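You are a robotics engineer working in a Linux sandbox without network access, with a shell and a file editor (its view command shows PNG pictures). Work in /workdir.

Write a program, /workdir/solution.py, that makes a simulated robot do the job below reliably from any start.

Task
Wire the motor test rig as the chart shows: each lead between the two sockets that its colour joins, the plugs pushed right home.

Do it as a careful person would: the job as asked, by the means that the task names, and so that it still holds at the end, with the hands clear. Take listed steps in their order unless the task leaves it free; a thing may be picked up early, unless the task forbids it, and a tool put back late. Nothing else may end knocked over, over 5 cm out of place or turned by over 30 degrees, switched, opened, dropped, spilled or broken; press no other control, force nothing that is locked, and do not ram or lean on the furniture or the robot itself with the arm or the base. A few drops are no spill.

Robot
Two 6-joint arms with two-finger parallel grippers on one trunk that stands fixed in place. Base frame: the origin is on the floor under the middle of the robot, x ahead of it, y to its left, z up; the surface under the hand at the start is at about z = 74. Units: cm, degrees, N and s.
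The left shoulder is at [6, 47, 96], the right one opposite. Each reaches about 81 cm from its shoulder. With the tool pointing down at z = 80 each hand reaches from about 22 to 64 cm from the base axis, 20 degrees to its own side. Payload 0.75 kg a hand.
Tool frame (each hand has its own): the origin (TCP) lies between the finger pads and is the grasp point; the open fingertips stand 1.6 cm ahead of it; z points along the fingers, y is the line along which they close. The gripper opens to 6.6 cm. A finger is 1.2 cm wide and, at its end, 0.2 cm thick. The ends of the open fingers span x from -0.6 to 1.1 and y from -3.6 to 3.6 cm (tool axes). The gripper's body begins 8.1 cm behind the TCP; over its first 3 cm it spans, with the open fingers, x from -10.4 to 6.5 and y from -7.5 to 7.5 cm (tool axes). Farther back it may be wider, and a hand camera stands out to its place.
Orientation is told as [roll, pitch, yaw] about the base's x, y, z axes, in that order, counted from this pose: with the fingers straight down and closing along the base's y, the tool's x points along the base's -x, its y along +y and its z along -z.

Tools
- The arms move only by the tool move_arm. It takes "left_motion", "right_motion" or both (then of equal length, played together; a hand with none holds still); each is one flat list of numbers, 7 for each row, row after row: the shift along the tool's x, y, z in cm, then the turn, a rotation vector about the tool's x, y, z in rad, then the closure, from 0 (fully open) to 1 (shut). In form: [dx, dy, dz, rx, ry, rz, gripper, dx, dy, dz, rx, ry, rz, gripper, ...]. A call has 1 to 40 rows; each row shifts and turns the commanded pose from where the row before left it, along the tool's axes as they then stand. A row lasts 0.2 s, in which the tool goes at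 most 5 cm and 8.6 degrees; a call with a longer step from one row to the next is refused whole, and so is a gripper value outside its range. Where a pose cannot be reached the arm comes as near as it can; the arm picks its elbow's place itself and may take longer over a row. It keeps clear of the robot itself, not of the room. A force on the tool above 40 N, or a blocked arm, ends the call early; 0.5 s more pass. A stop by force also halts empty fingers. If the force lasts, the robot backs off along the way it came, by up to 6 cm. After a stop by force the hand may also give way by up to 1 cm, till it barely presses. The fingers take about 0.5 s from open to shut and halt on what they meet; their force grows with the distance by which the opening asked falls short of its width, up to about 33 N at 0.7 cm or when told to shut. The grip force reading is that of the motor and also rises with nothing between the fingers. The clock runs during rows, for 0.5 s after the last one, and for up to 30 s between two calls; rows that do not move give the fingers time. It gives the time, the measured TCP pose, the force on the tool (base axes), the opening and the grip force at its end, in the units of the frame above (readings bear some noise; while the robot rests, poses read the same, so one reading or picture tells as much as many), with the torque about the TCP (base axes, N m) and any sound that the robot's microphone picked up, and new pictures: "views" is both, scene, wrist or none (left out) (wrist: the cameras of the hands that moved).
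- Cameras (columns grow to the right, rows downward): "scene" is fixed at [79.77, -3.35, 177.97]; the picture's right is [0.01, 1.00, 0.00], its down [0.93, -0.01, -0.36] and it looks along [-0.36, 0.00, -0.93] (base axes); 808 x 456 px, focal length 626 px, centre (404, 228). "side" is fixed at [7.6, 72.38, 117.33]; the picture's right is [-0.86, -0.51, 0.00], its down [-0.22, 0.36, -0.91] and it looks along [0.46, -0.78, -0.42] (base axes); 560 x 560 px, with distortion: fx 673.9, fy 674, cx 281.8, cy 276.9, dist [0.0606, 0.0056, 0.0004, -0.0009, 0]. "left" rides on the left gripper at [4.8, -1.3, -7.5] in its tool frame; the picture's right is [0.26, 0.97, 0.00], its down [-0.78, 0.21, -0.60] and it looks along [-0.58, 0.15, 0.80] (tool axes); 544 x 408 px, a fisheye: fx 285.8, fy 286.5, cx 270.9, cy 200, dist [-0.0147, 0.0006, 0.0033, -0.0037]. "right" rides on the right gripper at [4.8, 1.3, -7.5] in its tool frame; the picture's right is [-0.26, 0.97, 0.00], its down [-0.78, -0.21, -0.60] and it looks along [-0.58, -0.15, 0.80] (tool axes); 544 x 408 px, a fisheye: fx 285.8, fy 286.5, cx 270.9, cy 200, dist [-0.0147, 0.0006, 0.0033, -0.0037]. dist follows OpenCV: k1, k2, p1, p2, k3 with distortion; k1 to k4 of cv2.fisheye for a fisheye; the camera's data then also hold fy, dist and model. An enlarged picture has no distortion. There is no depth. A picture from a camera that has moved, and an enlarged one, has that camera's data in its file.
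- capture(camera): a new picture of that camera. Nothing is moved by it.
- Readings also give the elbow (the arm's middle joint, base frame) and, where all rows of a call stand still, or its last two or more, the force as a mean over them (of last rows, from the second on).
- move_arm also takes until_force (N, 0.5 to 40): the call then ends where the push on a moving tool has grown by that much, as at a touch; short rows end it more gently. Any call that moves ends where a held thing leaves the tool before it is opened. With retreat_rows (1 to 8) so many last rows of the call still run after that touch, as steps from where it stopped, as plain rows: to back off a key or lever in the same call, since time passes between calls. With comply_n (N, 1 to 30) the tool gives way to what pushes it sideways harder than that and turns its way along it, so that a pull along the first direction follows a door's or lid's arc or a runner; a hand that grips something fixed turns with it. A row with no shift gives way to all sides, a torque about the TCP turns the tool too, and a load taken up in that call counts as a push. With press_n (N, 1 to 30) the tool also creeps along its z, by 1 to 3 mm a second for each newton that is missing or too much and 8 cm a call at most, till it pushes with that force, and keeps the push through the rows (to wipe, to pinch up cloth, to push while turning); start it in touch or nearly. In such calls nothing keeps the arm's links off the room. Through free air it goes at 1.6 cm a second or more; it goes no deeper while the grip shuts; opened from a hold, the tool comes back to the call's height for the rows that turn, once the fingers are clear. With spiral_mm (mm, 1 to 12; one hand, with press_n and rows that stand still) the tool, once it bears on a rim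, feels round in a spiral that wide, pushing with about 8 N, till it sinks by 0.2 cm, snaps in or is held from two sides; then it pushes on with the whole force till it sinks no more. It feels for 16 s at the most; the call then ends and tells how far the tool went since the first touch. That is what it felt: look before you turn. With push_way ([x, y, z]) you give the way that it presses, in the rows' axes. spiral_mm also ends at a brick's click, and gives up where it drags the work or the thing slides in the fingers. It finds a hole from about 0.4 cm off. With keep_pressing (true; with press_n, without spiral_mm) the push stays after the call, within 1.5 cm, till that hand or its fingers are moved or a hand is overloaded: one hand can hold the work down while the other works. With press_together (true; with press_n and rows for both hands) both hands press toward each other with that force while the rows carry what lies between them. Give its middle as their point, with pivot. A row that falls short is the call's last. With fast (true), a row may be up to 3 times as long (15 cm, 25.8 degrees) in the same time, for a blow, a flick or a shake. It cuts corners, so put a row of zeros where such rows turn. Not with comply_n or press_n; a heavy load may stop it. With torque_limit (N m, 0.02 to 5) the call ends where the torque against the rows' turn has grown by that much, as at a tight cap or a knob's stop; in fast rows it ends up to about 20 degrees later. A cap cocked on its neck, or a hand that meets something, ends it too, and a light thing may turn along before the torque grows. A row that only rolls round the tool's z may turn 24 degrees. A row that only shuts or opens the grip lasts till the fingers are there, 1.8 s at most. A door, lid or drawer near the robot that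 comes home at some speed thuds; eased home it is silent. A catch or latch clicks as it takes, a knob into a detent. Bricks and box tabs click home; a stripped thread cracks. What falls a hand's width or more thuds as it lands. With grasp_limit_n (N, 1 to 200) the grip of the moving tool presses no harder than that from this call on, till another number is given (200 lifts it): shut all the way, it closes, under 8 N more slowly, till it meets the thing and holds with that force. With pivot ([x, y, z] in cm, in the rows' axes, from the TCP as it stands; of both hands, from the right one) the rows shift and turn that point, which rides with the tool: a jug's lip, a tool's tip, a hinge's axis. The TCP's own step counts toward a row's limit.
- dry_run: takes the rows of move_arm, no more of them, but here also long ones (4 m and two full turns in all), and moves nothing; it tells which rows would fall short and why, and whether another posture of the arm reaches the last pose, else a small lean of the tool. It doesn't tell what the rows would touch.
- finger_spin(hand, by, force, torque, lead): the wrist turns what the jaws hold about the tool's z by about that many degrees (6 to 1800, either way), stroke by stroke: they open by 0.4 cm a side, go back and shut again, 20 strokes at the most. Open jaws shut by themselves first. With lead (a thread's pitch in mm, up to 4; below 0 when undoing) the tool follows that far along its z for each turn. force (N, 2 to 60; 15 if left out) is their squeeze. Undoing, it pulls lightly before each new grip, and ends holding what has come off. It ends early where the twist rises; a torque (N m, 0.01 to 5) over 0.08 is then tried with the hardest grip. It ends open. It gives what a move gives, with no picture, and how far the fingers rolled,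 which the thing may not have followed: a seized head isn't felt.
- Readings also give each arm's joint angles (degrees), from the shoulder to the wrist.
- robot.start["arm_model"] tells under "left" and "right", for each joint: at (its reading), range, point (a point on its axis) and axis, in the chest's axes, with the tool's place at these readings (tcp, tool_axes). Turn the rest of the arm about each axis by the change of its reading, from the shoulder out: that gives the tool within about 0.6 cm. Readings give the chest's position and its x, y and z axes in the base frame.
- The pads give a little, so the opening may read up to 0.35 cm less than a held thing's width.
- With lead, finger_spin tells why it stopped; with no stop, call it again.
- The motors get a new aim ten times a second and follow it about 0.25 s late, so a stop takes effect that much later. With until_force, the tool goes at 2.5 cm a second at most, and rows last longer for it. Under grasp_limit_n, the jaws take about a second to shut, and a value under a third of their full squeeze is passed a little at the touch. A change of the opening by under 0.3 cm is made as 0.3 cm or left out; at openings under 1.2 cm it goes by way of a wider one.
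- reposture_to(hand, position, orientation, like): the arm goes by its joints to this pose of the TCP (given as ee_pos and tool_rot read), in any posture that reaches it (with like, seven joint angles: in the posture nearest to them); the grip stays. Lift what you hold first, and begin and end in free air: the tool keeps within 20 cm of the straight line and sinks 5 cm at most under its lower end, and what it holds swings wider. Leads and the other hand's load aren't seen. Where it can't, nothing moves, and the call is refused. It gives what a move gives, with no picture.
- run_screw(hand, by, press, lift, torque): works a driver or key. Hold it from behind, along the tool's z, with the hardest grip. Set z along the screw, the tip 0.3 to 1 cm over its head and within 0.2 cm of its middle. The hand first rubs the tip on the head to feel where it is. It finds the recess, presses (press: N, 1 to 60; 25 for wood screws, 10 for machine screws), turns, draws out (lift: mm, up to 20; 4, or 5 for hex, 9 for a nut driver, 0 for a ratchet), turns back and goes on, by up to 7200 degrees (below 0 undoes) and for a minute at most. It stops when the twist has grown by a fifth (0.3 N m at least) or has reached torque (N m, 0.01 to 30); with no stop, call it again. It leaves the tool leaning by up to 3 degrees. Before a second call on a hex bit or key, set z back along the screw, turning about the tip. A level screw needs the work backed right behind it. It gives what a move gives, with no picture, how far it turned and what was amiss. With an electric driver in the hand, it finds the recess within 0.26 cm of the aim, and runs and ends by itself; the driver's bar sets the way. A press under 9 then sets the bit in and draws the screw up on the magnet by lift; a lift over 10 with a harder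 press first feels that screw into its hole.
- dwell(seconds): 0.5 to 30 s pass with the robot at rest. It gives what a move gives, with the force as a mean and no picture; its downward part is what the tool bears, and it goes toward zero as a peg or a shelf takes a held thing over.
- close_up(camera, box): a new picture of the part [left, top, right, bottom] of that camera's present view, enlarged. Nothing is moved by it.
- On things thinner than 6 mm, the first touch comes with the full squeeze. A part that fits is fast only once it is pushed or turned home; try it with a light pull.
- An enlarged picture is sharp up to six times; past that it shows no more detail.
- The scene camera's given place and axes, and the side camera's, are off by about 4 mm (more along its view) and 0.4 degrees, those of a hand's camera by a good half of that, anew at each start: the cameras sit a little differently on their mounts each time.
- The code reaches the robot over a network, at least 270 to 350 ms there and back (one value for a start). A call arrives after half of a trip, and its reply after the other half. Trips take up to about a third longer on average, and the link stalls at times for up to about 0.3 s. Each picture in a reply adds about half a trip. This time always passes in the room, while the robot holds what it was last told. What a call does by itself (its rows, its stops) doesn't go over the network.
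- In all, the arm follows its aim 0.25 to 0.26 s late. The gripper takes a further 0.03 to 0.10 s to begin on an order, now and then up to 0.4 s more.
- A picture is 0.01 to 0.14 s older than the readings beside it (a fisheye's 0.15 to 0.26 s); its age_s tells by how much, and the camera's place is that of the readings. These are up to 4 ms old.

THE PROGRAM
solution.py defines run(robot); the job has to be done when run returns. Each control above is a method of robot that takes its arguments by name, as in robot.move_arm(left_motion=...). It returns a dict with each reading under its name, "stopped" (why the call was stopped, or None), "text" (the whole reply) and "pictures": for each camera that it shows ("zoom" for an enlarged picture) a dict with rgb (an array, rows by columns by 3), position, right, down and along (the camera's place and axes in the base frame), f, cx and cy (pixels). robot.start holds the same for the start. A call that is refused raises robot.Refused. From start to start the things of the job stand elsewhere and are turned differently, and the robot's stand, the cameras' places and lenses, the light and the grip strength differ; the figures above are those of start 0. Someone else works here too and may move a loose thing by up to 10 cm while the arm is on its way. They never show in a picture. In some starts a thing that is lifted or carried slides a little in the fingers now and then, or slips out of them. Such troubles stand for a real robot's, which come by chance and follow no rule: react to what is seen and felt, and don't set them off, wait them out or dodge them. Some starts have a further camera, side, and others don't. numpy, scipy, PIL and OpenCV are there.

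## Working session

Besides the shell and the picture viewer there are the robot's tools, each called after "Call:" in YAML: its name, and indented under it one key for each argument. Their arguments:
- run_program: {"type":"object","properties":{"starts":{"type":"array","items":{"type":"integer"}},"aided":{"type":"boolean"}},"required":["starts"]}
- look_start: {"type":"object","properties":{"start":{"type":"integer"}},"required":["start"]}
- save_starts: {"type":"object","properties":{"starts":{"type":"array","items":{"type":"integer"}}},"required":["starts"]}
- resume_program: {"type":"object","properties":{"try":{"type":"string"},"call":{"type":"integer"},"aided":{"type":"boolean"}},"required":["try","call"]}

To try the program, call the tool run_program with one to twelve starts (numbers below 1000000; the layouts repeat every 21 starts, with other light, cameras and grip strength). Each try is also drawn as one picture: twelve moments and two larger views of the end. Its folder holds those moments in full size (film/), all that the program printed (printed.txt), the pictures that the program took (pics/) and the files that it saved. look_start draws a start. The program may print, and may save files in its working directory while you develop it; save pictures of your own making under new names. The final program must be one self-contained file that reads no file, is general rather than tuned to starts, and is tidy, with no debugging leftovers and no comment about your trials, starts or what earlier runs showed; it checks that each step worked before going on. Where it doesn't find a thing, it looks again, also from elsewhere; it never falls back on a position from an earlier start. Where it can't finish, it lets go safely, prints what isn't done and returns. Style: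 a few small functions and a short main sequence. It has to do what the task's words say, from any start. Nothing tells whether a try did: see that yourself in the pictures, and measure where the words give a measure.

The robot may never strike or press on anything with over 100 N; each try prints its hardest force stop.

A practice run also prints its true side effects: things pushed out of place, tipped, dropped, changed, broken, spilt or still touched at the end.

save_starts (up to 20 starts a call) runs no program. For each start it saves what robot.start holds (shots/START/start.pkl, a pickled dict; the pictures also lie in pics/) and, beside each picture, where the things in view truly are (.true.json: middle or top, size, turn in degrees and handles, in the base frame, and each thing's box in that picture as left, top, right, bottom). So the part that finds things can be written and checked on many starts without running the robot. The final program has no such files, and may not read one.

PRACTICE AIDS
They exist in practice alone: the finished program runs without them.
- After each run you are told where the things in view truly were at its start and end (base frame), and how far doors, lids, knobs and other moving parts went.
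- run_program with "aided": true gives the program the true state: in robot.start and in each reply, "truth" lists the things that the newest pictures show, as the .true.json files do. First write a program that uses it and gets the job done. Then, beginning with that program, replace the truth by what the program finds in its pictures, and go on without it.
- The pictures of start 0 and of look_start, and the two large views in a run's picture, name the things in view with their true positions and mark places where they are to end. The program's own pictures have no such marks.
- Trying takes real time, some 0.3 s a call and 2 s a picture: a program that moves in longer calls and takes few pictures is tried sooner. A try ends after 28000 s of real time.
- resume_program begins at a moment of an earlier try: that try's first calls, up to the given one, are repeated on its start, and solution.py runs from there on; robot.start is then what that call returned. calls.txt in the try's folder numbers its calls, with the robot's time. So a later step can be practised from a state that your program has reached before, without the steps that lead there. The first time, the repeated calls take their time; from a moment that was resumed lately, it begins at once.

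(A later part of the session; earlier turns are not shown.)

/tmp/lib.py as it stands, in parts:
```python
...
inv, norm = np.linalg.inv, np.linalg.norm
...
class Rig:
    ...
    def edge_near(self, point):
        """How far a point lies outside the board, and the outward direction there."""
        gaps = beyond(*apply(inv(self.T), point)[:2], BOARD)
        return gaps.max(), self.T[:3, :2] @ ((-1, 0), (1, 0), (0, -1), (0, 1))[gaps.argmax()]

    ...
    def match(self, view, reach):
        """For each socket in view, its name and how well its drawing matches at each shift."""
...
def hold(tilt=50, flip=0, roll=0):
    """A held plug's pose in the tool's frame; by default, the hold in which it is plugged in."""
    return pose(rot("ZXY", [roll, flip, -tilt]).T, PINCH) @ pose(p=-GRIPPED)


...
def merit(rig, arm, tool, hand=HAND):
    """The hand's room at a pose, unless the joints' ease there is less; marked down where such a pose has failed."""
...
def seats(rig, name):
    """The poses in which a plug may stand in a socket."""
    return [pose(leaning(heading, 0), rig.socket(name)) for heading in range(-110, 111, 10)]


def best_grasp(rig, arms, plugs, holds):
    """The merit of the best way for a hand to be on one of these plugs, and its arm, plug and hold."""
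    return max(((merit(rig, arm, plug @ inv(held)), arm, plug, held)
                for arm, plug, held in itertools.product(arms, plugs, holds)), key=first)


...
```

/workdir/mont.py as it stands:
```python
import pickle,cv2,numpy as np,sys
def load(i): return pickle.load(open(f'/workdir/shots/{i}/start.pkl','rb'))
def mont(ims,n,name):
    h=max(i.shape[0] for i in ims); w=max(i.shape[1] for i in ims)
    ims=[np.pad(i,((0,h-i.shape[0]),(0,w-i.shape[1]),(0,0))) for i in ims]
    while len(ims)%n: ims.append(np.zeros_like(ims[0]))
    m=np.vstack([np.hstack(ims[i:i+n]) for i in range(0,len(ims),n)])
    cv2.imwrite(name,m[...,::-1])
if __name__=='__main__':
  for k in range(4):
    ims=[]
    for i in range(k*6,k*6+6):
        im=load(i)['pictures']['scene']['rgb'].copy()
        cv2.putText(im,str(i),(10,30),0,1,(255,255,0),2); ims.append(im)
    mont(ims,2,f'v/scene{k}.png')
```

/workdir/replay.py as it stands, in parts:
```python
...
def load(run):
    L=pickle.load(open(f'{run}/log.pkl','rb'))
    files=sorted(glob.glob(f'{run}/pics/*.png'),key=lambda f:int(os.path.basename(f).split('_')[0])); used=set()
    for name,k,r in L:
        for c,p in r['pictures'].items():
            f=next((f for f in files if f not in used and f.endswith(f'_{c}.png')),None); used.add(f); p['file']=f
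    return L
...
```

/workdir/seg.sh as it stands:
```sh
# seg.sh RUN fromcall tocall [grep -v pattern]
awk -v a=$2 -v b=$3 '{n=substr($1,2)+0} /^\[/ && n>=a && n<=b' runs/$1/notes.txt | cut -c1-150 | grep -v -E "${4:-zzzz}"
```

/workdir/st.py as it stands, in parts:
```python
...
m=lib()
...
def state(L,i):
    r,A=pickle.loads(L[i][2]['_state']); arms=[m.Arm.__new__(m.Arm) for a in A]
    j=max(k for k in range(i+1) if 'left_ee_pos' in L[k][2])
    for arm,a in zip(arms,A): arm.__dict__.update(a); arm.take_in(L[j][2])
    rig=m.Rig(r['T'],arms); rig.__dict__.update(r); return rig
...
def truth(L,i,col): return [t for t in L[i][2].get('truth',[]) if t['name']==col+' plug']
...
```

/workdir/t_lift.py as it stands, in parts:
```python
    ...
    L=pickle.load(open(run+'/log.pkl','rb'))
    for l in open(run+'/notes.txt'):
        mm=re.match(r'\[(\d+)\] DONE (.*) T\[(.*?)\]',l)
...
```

View /workdir/runs/037_start94/film.png

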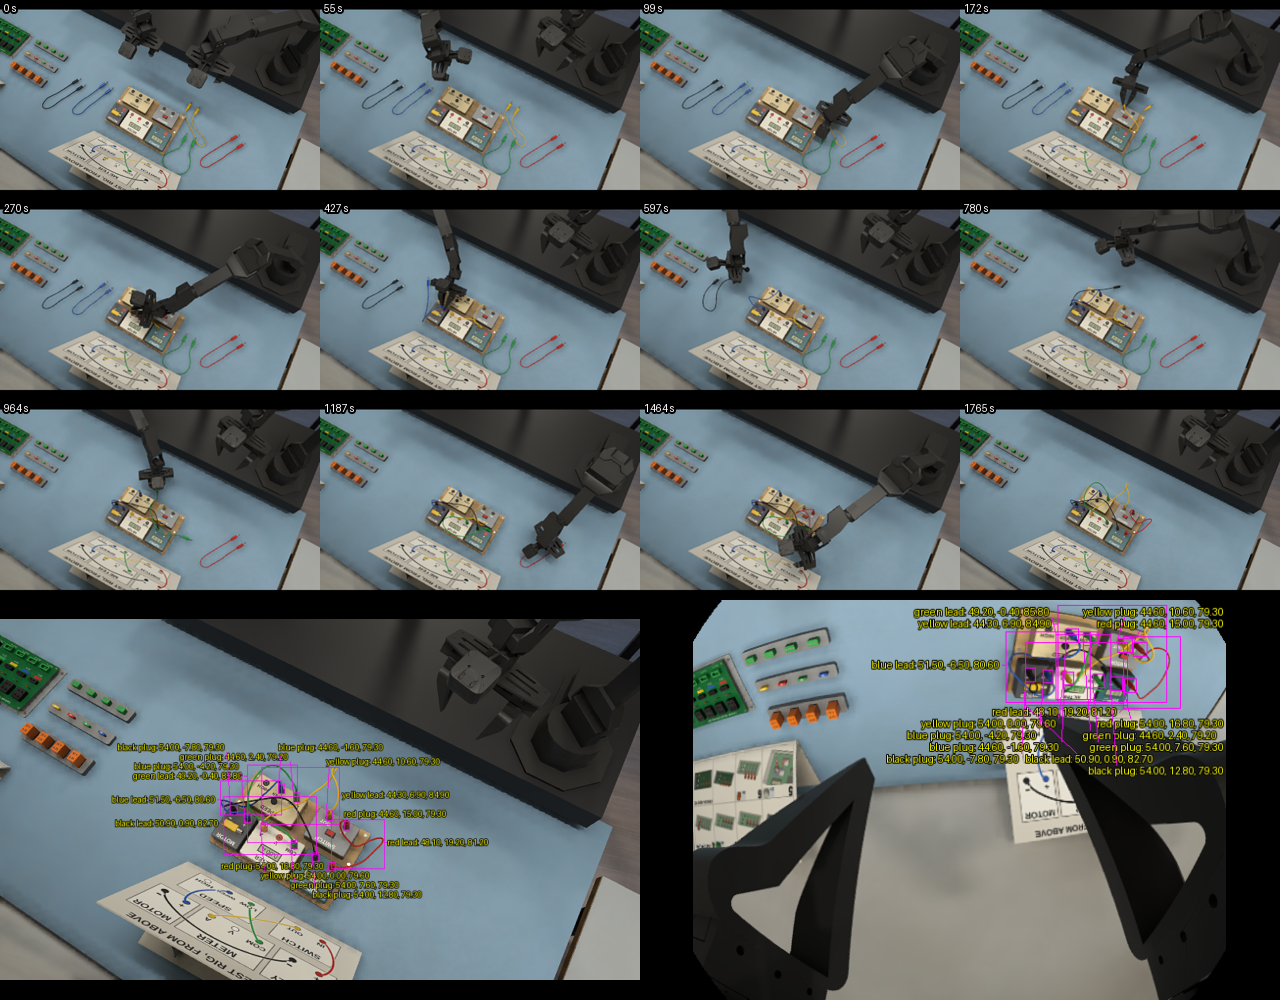

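```bash
cd /workdir && cat > trk2.py <<'EOF'
from st import *
L=pickle.load(open('runs/'+sys.argv[1]+'/log.pkl','rb')); prev=None
for i in range(int(sys.argv[3]),int(sys.argv[4])+1):
    t=sorted((tuple(x['centre']),x['tilt']) for x in truth(L,i,sys.argv[2]))
    P=np.array([a for a,_ in t])
    if len(t) and (prev is None or P.shape!=prev.shape or min(abs(P-prev).max(),abs(P[::-1]-prev).max())>1.5): print(i,*[f"{a}/{b}" for a,b in t]); prev=P
EOF
python3 trk2.py 037_start94 green 500 612; sh seg.sh 037_start94 500 560 'settle|bear|held|near' | cut -c1-150; echo;  python3 trk2.py 037_start91 green 380 704;  sh seg.sh 037_start91 486 704 'settle|bear|held|cord' | cut -c1-150 | head -40
```

```text
500 (50.4, 28.6, 74.6)/90 (50.6, 24.4, 74.6)/90
520 (35.9, 1.3, 77.1)/88 (50.1, 25.9, 74.9)/74
522 (36.0, 1.4, 74.6)/89 (50.4, 25.4, 75.0)/72
541 (36.9, -10.6, 78.1)/88 (51.4, 17.9, 77.0)/50
542 (36.6, -10.7, 76.5)/88 (51.5, 17.8, 77.0)/48
544 (36.5, -10.8, 74.6)/88 (51.6, 17.6, 77.5)/47
547 (36.8, -10.4, 76.2)/127 (51.7, 17.4, 77.7)/49
549 (37.2, -10.8, 74.6)/90 (51.6, 17.4, 77.1)/46
551 (36.9, -11.7, 78.2)/91 (51.7, 17.2, 77.3)/43
553 (51.6, 16.9, 77.1)/45 (54.0, 7.5, 88.5)/2
555 (51.6, 16.9, 77.1)/45 (54.1, 7.5, 83.0)/1
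556 (51.6, 16.9, 77.1)/45 (54.0, 6.9, 81.0)/2
561 (51.6, 16.9, 77.1)/45 (54.2, 7.2, 82.7)/3
565 (51.6, 16.9, 77.1)/45 (54.1, 7.7, 79.9)/4
[505] cord METER COM 1.0 [-1.13  0.2   2.85]
[505] plugs green 1.18[51.  24.3 74.6] 1.17[50.9 28.5 74.6] 0.47[65.1 24.4 74.6]
[511] inspect 1.14 [0.75 0.74 0.77] [51.13 24.22 74.25] [3.04 4.67] T[50.6, 24.4, 74.6]/90
[511]   crossed [51.14 24.2  74.17] 3.09 1.45
[511] MOVE METER COM left (49.5,24.1,74.5)@3 [ 18.   0. -95.] 1.17 (34.9,0.5,74.5)@45 lay out
[519] grip 1.06 [ 0.21 -0.07 -0.03] T[50.7, 24.3, 74.6]/90
[531] inspect 1.12 [0.81 0.53 0.75] [36.86  2.17 74.44] [37.54 -0.18] T[36.7, 2.0, 74.6]/90
[531]   crossed [36.89  2.17 74.33] 38.0 2.79
[531] MOVE METER COM right (35.6,1.2,74.5)@38 [  -0.    0. -110.] 1.52 (36.8,-11.7,74.5)@120 turn
[540] grip 1.03 [-0.11  0.12 -0.16] T[36.7, 2.2, 74.6]/89
[548] turned 1.14 [-0.01 -0.47  0.18] [-1.03  1.23  1.77] T[36.9, -10.6, 75.3]/111
[549] regrip 1.03 T[37.2, -10.8, 74.6]/90
[552] seat METER COM 0.48 30.0
[558] way 0.78 [-0.26  0.54  0.  ] [0.09 0.   0.03] T[54.1, 7.0, 80.8]/2

380 (43.3, 14.5, 74.7)/84 (44.2, 12.6, 74.6)/90
514 (43.6, 11.5, 74.6)/90 (43.8, 18.3, 78.1)/98
515 (33.5, 30.5, 115.9)/83 (40.5, 21.0, 82.8)/14
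516 (33.4, 30.5, 115.9)/83 (42.0, 33.4, 82.6)/8
518 (33.4, 30.5, 115.9)/84 (40.8, 31.7, 82.1)/5
520 (48.1, 26.7, 74.6)/90 (54.6, 41.7, 90.1)/105
522 (48.1, 34.1, 88.9)/106 (48.4, 26.3, 74.6)/90
524 (48.3, 26.3, 74.6)/90 (56.2, 32.8, 90.7)/105
526 (48.1, 27.7, 74.6)/90 (67.0, 45.4, 87.3)/91
528 (48.6, 26.5, 74.6)/90 (59.5, 38.1, 85.6)/92
530 (49.1, 27.7, 74.6)/90 (68.0, 37.0, 90.0)/91
532 (47.4, 24.4, 88.8)/108 (49.2, 27.6, 74.6)/90
534 (40.2, 17.4, 89.8)/107 (49.1, 27.8, 74.6)/90
536 (48.6, 15.9, 90.8)/106 (49.0, 27.8, 74.6)/88
538 (46.9, 34.0, 88.9)/107 (48.3, 30.9, 74.6)/90
540 (39.7, 27.5, 89.9)/107 (47.4, 31.7, 74.6)/90
542 (47.4, 31.7, 74.6)/90 (48.1, 25.9, 90.5)/106
544 (46.3, 47.0, 89.2)/108 (47.4, 31.7, 74.6)/90
546 (39.1, 40.3, 89.9)/108 (47.4, 31.7, 74.6)/90
548 (47.2, 38.6, 90.4)/107 (47.8, 33.1, 74.6)/90
550 (48.1, 32.9, 74.6)/90 (51.9, 44.1, 89.8)/108
552 (44.9, 37.2, 89.1)/109 (48.1, 32.9, 74.6)/90
554 (48.1, 32.9, 74.6)/90 (52.9, 35.4, 90.5)/108
556 (45.6, 35.3, 78.0)/100 (48.2, 32.5, 74.6)/90
557 (45.6, 35.0, 75.7)/101 (48.2, 32.5, 74.6)/90
560 (46.7, 33.2, 74.9)/99 (48.2, 32.3, 74.6)/90
573 (44.8, 33.0, 74.6)/91 (47.8, 31.6, 74.7)/94
574 (42.7, 34.1, 78.1)/92 (47.0, 32.0, 74.6)/90
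575 (33.5, 30.7, 115.2)/90 (37.3, 26.0, 80.4)/4
578 (33.5, 30.7, 115.2)/90 (38.9, 27.1, 80.4)/6
580 (44.4, 26.8, 74.6)/90 (49.2, 36.6, 91.2)/108
582 (41.3, 30.0, 88.9)/110 (44.1, 28.3, 74.6)/90
584 (44.2, 28.5, 74.6)/90 (49.8, 28.9, 90.5)/108
586 (44.6, 29.8, 74.6)/90 (66.6, 42.1, 87.3)/94
588 (44.6, 28.7, 74.6)/90 (59.3, 35.1, 86.0)/96
590 (45.9, 29.8, 74.6)/90 (67.6, 33.8, 89.8)/95
592 (46.0, 29.3, 74.6)/90 (50.5, 44.9, 89.0)/110
594 (43.6, 37.9, 90.1)/110 (45.9, 29.4, 74.6)/90
596 (45.7, 29.6, 74.6)/90 (51.8, 36.4, 90.5)/110
600 (45.2, 30.6, 89.1)/111 (45.5, 30.4, 74.6)/90
602 (45.6, 30.6, 74.6)/90 (53.4, 29.1, 90.8)/110
604 (43.2, 37.7, 89.2)/111 (45.5, 30.9, 74.6)/90
606 (35.9, 31.0, 90.0)/111 (46.1, 31.9, 74.6)/90
608 (44.2, 29.2, 90.5)/110 (46.1, 32.3, 74.6)/90
610 (46.2, 32.6, 74.6)/90 (55.3, 37.9, 89.7)/111
612 (46.2, 32.7, 74.6)/90 (48.4, 30.7, 89.1)/112
614 (46.3, 33.0, 74.6)/90 (56.5, 29.5, 90.9)/111
616 (46.6, 33.3, 74.6)/90 (61.6, 42.3, 89.7)/111
618 (46.8, 32.8, 74.6)/90 (54.6, 35.1, 88.7)/112
620 (46.8, 33.1, 74.6)/90 (63.0, 33.8, 91.2)/110
622 (46.8, 33.1, 74.6)/90 (60.5, 39.0, 88.5)/112
624 (46.9, 33.2, 74.6)/90 (53.5, 31.8, 90.2)/112
626 (46.9, 33.3, 74.6)/90 (62.0, 30.4, 91.1)/111
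628 (33.9, 30.3, 115.2)/93 (43.5, 25.6, 80.6)/14
629 (33.9, 30.3, 115.2)/93 (38.8, 21.9, 80.6)/12
630 (33.9, 30.3, 115.2)/93 (40.6, 33.4, 80.7)/15
631 (33.9, 30.3, 115.2)/93 (39.9, 21.5, 80.7)/14
632 (33.9, 30.3, 115.2)/93 (39.5, 33.0, 80.6)/13
633 (55.2, 24.7, 74.6)/90 (66.8, 39.4, 87.7)/97
635 (55.5, 24.1, 74.6)/90 (59.5, 32.4, 86.0)/98
637 (55.4, 24.8, 74.6)/90 (67.9, 31.2, 89.9)/97
639 (52.1, 41.8, 89.0)/113 (55.0, 25.6, 74.6)/90
641 (45.0, 34.9, 90.0)/113 (54.3, 25.7, 74.6)/90
643 (53.5, 33.5, 90.9)/112 (54.1, 25.5, 74.6)/90
645 (50.6, 44.8, 89.0)/113 (53.5, 26.1, 74.6)/90
647 (43.6, 37.9, 90.1)/113 (52.8, 26.1, 74.6)/90
649 (51.8, 36.4, 90.6)/112 (52.8, 26.2, 74.6)/90
651 (47.9, 33.3, 89.1)/114 (51.4, 26.6, 74.6)/90
653 (40.7, 26.3, 90.1)/113 (51.1, 28.8, 74.6)/90
655 (49.0, 25.0, 90.7)/112 (51.1, 29.0, 74.6)/90
657 (51.5, 29.7, 74.6)/90 (67.0, 45.3, 87.2)/99
659 (51.9, 29.0, 74.6)/90 (59.6, 38.1, 86.0)/100
661 (52.0, 29.9, 74.6)/90 (68.1, 36.9, 90.0)/99
663 (52.6, 29.9, 74.6)/90 (62.3, 45.6, 88.4)/114
665 (52.6, 29.9, 74.6)/90 (54.9, 38.6, 90.1)/114
667 (52.5, 30.3, 74.6)/90 (63.6, 37.2, 91.2)/114
669 (52.6, 30.5, 74.6)/90 (59.0, 42.5, 88.6)/114
671 (52.0, 35.5, 90.1)/114 (52.1, 31.0, 74.6)/90
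673 (52.1, 31.0, 74.6)/90 (60.3, 33.8, 91.2)/113
675 (51.8, 31.1, 74.6)/90 (53.1, 34.4, 78.8)/133
676 (51.6, 34.1, 76.0)/130 (51.7, 31.2, 75.0)/104
685 (50.0, 32.5, 75.3)/114 (50.9, 30.0, 75.0)/103
688 (50.6, 30.4, 76.1)/129 (51.8, 27.9, 75.0)/105
[488] plugs green 0.97[45.4 12.8 74.6] 0.55[49.2 12.5 74.6] 0.55[43.1 14.8 74.6]
[494] inspect 0.96 [0.75 0.6  0.63] [45.21 12.87 74.61] [ 7.65 10.07] T[44.2, 12.6, 74.6]/90
[494]   crossed [45.18 12.83 74.44] 1.8 -4.59
[494] MOVE METER COM left (43.6,12.8,74.5)@2 [ 18.   0. -80.] 1.05 (34.6,0.2,74.5)@30 lay out
[498] near 0.92 0.55 [43.62 12.44 74.52] [ 0.02 -0.34 -0.03] [ 2.38 -0.55  0.01]
[510] grip 0.0 [0.8  1.87 0.32] T[43.7, 11.6, 74.6]/92
[510] SETBACK the fingers didn't close on the plug alone
[519] plugs green 0.89[53.2 30.3 74.6] 0.81[67.5 32.  74.6] 0.77[45.1 23.3 74.6]
[525] inspect 0.55 [0.57 0.73 0.6 ] [49.75 26.76 73.5 ] [-168.46   20.94] T[48.3, 26.3, 74.6]/90
[531] inspect 0.3 [0.31 0.39 0.  ] [70.93 33.48 77.5 ] [-175.66   39.7 ] T[68.0, 37.0, 90.0]/91
[537] inspect 0.24 [0.3  0.4  0.33] [48.66  9.97 77.38] [56.37 43.03] T[54.0, 2.8, 79.3]/1
[543] inspect 0.16 [0.   0.31 0.4 ] [48.62 26.76 74.88] [ 98.25 -15.  ] T[47.4, 31.7, 74.6]/90
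[549] inspect 0.38 [0.63 0.33 0.56] [47.17 33.09 75.48] [102.06  75.  ] T[47.8, 33.1, 74.6]/90
[555] inspect 1.12 [0.86 0.76 0.75] [48.81 33.37 74.58] [31.62  0.35] T[48.1, 32.9, 74.6]/90
[555]   crossed [48.85 33.38 74.62] 32.69 1.37
[555] MOVE METER COM left (47.5,32.5,74.6)@33 [ 18.   0. -95.] 0.93 (35.2,-0.4,74.5)@60 lay out
[559] near 1.12 0.8 [47.78 31.87 74.6 ] [-0.02 -0.69  0.11] [13.09 -1.59  9.29]
[571] grip 0.0 [0.63 1.12 1.19] T[47.9, 31.7, 74.7]/96
[571] SETBACK the fingers didn't close on the plug alone
[579] plugs green 0.81[46.9 26.  74.6] 0.81[67.1 28.9 74.6] 0.76[50.5 26.5 74.6]
[585] inspect 0.51 [0.89 0.29 0.24] [45.09 27.79 76.14] [  8.37 -15.  ] T[44.2, 28.5, 74.6]/90
[591] inspect 0.18 [0.34 0.   0.  ] [67.16 28.95 76.29] [58.58 31.52] T[67.6, 33.8, 89.8]/95
[597] inspect 0.55 [0.37 0.9  0.78] [46.23 30.3  75.42] [56.78 10.13] T[45.7, 29.6, 74.6]/90
[603] inspect 0.51 [0.19 0.51 0.38] [47.48 30.01 73.5 ] [-31.66  66.53] T[45.6, 30.6, 74.6]/90
[609] inspect 0.12 [0.   0.42 0.  ] [43.07 23.86 77.5 ] [-168.36   34.64] T[46.1, 32.3, 74.6]/90
[615] inspect 0.16 [0.   0.22 0.39] [54.46 30.02 73.5 ] [138.96 -15.  ] T[46.3, 33.0, 74.6]/90
[621] inspect 0.4 [0.29 0.24 0.  ] [63.66 28.51 76.58] [93.77 48.81] T[63.0, 33.8, 91.2]/111
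[627] inspect 0.27 [0.05 0.27 0.31] [59.52 28.79 73.5 ] [144.32  -0.22] T[46.9, 33.3, 74.6]/90
[627] SETBACK no plug is in sight
[632] plugs green 0.89[67.4 26.1 74.6] 0.86[50.4 30.8 74.6] 0.82[46.  22.3 74.6]
[638] inspect 0.25 [0.   0.25 0.35] [68.38 26.3  77.33] [159.47  34.62] T[55.4, 24.8, 74.6]/90
[644] inspect 0.22 [0.16 0.69 0.14] [52.78 27.26 77.41] [98.95  2.06] T[54.1, 25.5, 74.6]/90
[650] inspect 0.1 [0.   0.43 0.  ] [50.52 33.12 77.5 ] [99.5 55.4] T[52.8, 26.2, 74.6]/90
[656] inspect 0.13 [0.   0.41 0.  ] [46.67 18.84 77.5 ] [102.58  60.47] T[51.1, 29.0, 74.6]/90
[662] inspect 0.33 [0.44 0.27 0.11] [68.9  29.83 77.5 ] [101.65  43.44] T[68.1, 36.9, 90.0]/99
[668] inspect 0.27 [0.15 0.29 0.21] [66.75 32.51 75.71] [98.82 27.92] T[52.5, 30.3, 74.6]/90
[674] inspect 0.63 [0.61 0.29 0.56] [53.75 31.47 74.82] [-163.65   34.46] T[52.1, 31.0, 74.6]/90
[674]   crossed [53.61 31.28 74.64] -177.97 58.29
[674] MOVE METER COM left (54.4,31.3,73.3)@-178 [162.   0.  55.] 0.85 (35.6,-0.5,74.5)@75 lay out
[682] near 0.7 0.56 [53.25 30.88 73.7 ] [-0.82  0.39 -0.99] [7.14 0.86 4.93]
```

```bash
cd /workdir && cat > t_s1.py <<'EOF'
from st import *
import re,glob
T=[];F=[]
for run in sorted(glob.glob('runs/03[3567]_*')):
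    L=pickle.load(open(run+'/log.pkl','rb')); col=None
    for l in open(run+'/notes.txt'):
        w=l.split()
        if len(w)>2 and w[1]=='plugs': col=w[2]
        mm=re.match(r'\[(\d+)\] inspect (\S+) \[(.*?)\] \[(.*?)\]',l)
        if mm:
            p=np.array(mm[4].split(),float); fits=np.array(mm[3].split(),float); s=float(mm[2]); i=int(mm[1])
            tr=[t for j in (i,i-2,i-4) for t in truth(L,j,col)]
            d=min([np.linalg.norm(t['centre']-p) for t in tr],default=9)
            acc=(s>.6 and (fits>.35).sum()>1) or s>.85
            (T if d<1.8 else F).append((s,acc,run[5:],i,p,fits))
        mm=re.match(r'\[(\d+)\] MOVE (.*?) (left|right) \((.*?)\)',l)
        if mm:
            rig=state(L,int(mm[1])); p=np.array(mm[4].split(','),float); gap=rig.edge_near(p)[0]
            if gap<1.5: print(run[5:],round(gap,1),l.strip()[:130])
print('true',len(T),np.percentile([t[0] for t in T],[0,1,2,5,50]))
for t in sorted(T,key=lambda t:t[0])[:10]: print('  T',*t)
for t in sorted(F,key=lambda t:-t[0])[:18]: print('  F',*t)
EOF
python3 t_s1.py
```

```text
033_start1 -7.4 [166] MOVE SPEED WIPER right (53.2,-12.3,78.9)@18 [  18.    0. -125.] -0.18 (34.5,-7.2,74.5)@-15 lay out
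036_start76 -0.2 [732] MOVE METER COM left (42.2,7.0,78.6)@-10 [ 18.   0. -95.] 1.18 (34.5,0.1,74.5)@15 lay out
036_start78 -7.1 [773] MOVE SPEED LOW right (54.5,-9.9,78.5)@134 [ 33.   0. -50.] 0.8 (35.6,-20.5,74.5)@75 lay out
036_start78 1.2 [810] MOVE SPEED LOW right (41.1,-15.4,74.5)@101 [-162.    0.   70.] 0.27 (34.6,-16.7,74.5)@30 lay out
036_start79 -7.5 [566] MOVE METER COM right (53.9,-10.8,78.6)@86 [ 18.   0. -95.] 0.76 (34.6,-8.7,74.5)@30 lay out
036_start79 -1.0 [593] MOVE METER COM right (43.1,-9.4,75.4)@133 [ 33.   0. -50.] 0.47 (36.0,-18.5,74.5)@90 lay out
037_start90 1.3 [996] MOVE METER COM left (40.5,5.8,74.6)@-129 [162.   0.  70.] 1.0 (37.4,-9.3,74.5)@150 lay out
037_start94 -2.4 [885] MOVE SPEED LOW left (51.2,17.3,76.1)@-70 [-33.   0. -50.] 0.34 (45.8,27.0,74.5)@-120 lay out
true 513 [0.37 0.67 0.76 0.98 1.13]
  T 0.37 False 036_start66 136 [35.67 -7.93 73.64] [0.5  0.31 0.37]
  T 0.38 False 037_start91 549 [47.17 33.09 75.48] [0.63 0.33 0.56]
  T 0.55 False 037_start91 597 [46.23 30.3  75.42] [0.37 0.9  0.78]
  T 0.63 True 037_start91 674 [53.75 31.47 74.82] [0.61 0.29 0.56]
  T 0.66 True 033_start22 182 [ 54.81 -13.88  78.5 ] [0.47 0.55 0.57]
  T 0.66 True 033_start22 225 [ 54.8 -13.9  78.5] [0.49 0.56 0.58]
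  T 0.73 True 033_start22 231 [ 54.31 -13.71  80.01] [0.69 0.69 0.66]
  T 0.73 True 036_start63 135 [35.52 -1.39 74.84] [0.88 0.83 0.02]
  T 0.73 True 036_start78 834 [ 36.61 -12.88  74.06] [0.75 0.55 0.76]
  T 0.74 True 033_start22 188 [ 54.3  -13.73  80.  ] [0.69 0.71 0.76]
  F 1.16 True 035_start42 42 [43.08 19.44 74.31] [0.84 0.82 0.8 ]
  F 1.16 True 035_start42 650 [38.75 28.41 74.41] [0.86 0.76 0.79]
  F 1.16 True 036_start63 42 [43.12 19.28 74.22] [0.81 0.74 0.72]
  F 1.15 True 036_start63 583 [45.83  8.85 74.23] [0.6  0.76 0.71]
  F 1.15 True 036_start63 653 [38.76 28.27 74.46] [0.82 0.73 0.82]
  F 1.14 True 035_start42 707 [53.76 16.42 74.37] [0.88 0.83 0.78]
  F 1.08 True 036_start63 282 [ 36.61 -23.68  74.94] [0.82 0.81 0.81]
  F 0.63 True 037_start94 783 [69.33  5.62 77.5 ] [0.4  0.49 0.55]
  F 0.63 False 037_start94 805 [69.18  5.66 77.5 ] [0.35 0.29 0.79]
  F 0.62 True 037_start94 622 [69.29  5.62 77.5 ] [0.5  0.47 0.55]
  F 0.62 True 037_start94 644 [69.23  5.68 77.5 ] [0.55 0.52 0.51]
  F 0.62 True 037_start94 794 [69.33  5.62 77.5 ] [0.47 0.47 0.59]
  F 0.62 True 037_start94 827 [69.3   5.59 77.5 ] [0.44 0.39 0.54]
  F 0.61 True 037_start94 611 [69.33  5.61 77.5 ] [0.45 0.44 0.57]
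  F 0.61 True 037_start94 633 [69.18  5.56 77.49] [0.52 0.59 0.78]
  F 0.61 True 037_start94 838 [69.33  5.63 77.5 ] [0.49 0.45 0.55]
  F 0.6 False 037_start94 816 [69.29  5.66 77.5 ] [0.52 0.43 0.5 ]
  F 0.6 False 037_start94 849 [69.16  5.68 77.5 ] [0.58 0.52 0.52]
```

```bash
cd /workdir && cat > t_s2.py <<'EOF'
from st import *
for run in ('037_start94','037_start86','037_start64'):
    L=load('runs/'+run); rig=state(L,len(L)-1); print(run,rig.T[:3,3]); full=dict(rig.plugged); rig.mishaps=[]
    for name in full:
        rig.plugged={n:c for n,c in full.items() if n!=name}; out=[]
        for arm in rig.arms:
            r,_,seat,_=m.best_grasp(rig,[arm],m.seats(rig,name),[m.hold()]); out.append(f"{arm.side} {r:.2f}@{np.degrees(np.arctan2(-seat[1,0],-seat[0,0])):.0f}")
        a,h=rig.entered[name]; print('  ',name,*out,' same:',a.side,round(m.merit(rig,a,h@m.inv(m.hold())),2))
EOF
python3 t_s2.py; grep -h "STOP" runs/03[567]_*/notes.txt | cut -c1-110 | sed 's/\[[0-9]*\]//; s/row [0-9]*//' | sort | uniq -c
```

```text
037_start94 [49.1   4.65 78.15]
      1  STOP stopped in  (left hand): the force on the tool passed its limit at 40 N (the reading
      3  STOP stopped in  (left hand): the force on the tool passed its limit at 40 N (the readings
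      2  STOP stopped in  (left hand): the held thing left the tool; the commanded pose is now the 
      2  STOP stopped in  (right hand): the arm was blocked; the commanded pose is now the measure
      7  STOP stopped in  (right hand): the force on the tool passed its limit at 40 N (the reading
      1  STOP stopped in  (right hand): the force on the tool passed its limit at 48 N (the reading
      1  STOP stopped in  (right hand): the force on the tool passed its limit at 56 N (the readin
      9  STOP stopped in  (right hand): the held thing left the tool; the commanded pose is now the
      2  STOP the arm fell shortTraceback (most recent call last):
  File "/workdir/t_s2.py", line 8, in <module>
    a,h=rig.entered[name]; print('  ',name,*out,' same:',a.side,round(m.merit(rig,a,h@m.inv(m.hold())),2))
                                                         ^^^^^^
AttributeError: 'str' object has no attribute 'side'
```

```bash
cd /workdir && sed -i "s/a,h=rig.entered\[name\]; print/a,h=rig.entered[name]; a=rig.arms[a=='right']; print/" t_s2.py && python3 t_s2.py; grep -B3 -A2 "held thing left" runs/037_start98/notes.txt | cut -c1-150 | head -14
```

```text
037_start94 [49.1   4.65 78.15]
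   SWITCH OUT left 1.53@10 right 1.33@30  same: left 1.53
   METER A left 0.14@-90 right -0.19@100  same: left -0.28
   MOTOR + left 0.00@-80 right 0.31@10  same: right 0.26
   SPEED WIPER left 1.04@-0 right 1.52@10  same: right 1.44
   MOTOR - left -0.44@-60 right 1.43@70  same: right 1.03
   SUPPLY - left 0.06@40 right -3.44@-70  same: left 0.06
   METER COM left -0.26@-90 right -0.21@80  same: right -0.43
   SUPPLY + left 1.53@-80 right -3.43@-70  same: left 1.52
   SWITCH IN left 1.53@-100 right 0.15@30  same: left 1.53
   SPEED LOW left 1.53@-10 right 1.04@-0  same: left 1.53
037_start86 [49.92 -9.42 78.15]
   SWITCH OUT left 1.20@-0 right 1.53@10  same: left -0.54
   METER A left -3.44@70 right 0.22@-40  same: right -0.43
   MOTOR + left -3.43@70 right 0.03@80  same: right -0.24
   SPEED WIPER left -0.46@-70 right 1.53@90  same: right 0.39
   MOTOR - left -3.42@70 right 1.52@60  same: right 1.52
   SUPPLY - left -0.13@-80 right -0.12@60  same: right -0.1
   METER COM left -0.27@-60 right -0.02@90  same: right -0.37
   SPEED LOW left 0.90@-30 right 1.53@-10  same: left 0.45
   SUPPLY + left 1.52@-80 right -0.19@-0  same: left 1.52
   SWITCH IN left 1.52@-90 right 1.52@-0  same: left 1.52
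037_start64 [49.7  -4.76 78.15]
   SWITCH OUT left 1.52@10 right 1.52@10  same: left -0.56
   METER A left 0.10@-40 right -0.21@10  same: right -0.28
   MOTOR + left -3.49@70 right 0.23@10  same: right -0.12
   SPEED WIPER left -0.05@-20 right 1.52@80  same: right 1.07
   MOTOR - left -3.49@70 right 1.52@60  same: right 1.52
   SUPPLY - left 0.01@-100 right -0.04@60  same: right -0.27
   METER COM left -0.27@-60 right 0.07@90  same: right -0.38
   SPEED LOW left 1.46@-20 right 1.52@-10  same: left 1.47
   SUPPLY + left 1.52@-80 right -0.27@60  same: left 1.52
   SWITCH IN left 1.53@-90 right 0.82@10  same: left 1.53
[174]   bear 14 [53.95 -9.59 76.98] [ 2.4  5.9 12.5] False T[54.0, -10.0, 79.3]/0
[175]   bear 21 [53.97 -9.61 76.98] [-1.5 -2.1 18.2] False T[54.0, -10.0, 79.2]/0
[176]   bear 26 [53.9  -9.62 76.57] [ 0.8 -2.5 21.8] False T[54.0, -10.0, 79.2]/0
[177] STOP stopped in row 5 (right hand): the held thing left the tool; the commanded pose is now the
[177]   bear 29 [53.07 -9.39 75.49] [-1.3  0.3  1.4] False T[54.0, -10.0, 79.3]/1
[181] settle 2 [ 0.05 -0.12  0.17] [-0.14  0.13 -0.13]
--
[387]   bear 14 [ 54.08 -17.98  77.03] [0.8 0.7 4.3] False T[54.0, -17.8, 79.3]/1
[388]   bear 21 [ 54.11 -18.03  77.01] [ 1.4  1.  17.5] False T[54.0, -17.8, 79.3]/1
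[389]   bear 26 [ 54.08 -18.1   76.84] [ 1.2  1.3 20.9] False T[54.0, -17.8, 79.3]/1
[390] STOP stopped in row 4 (right hand): the held thing left the tool; the commanded pose is now the
[390]   bear 29 [ 53.61 -18.65  75.55] [-0.6 -0.4  1.5] False T[54.0, -17.8, 79.3]/1
[395] settle 3 [-0.05 -0.01 -0.03] [-0.3   0.22  0.35]
```

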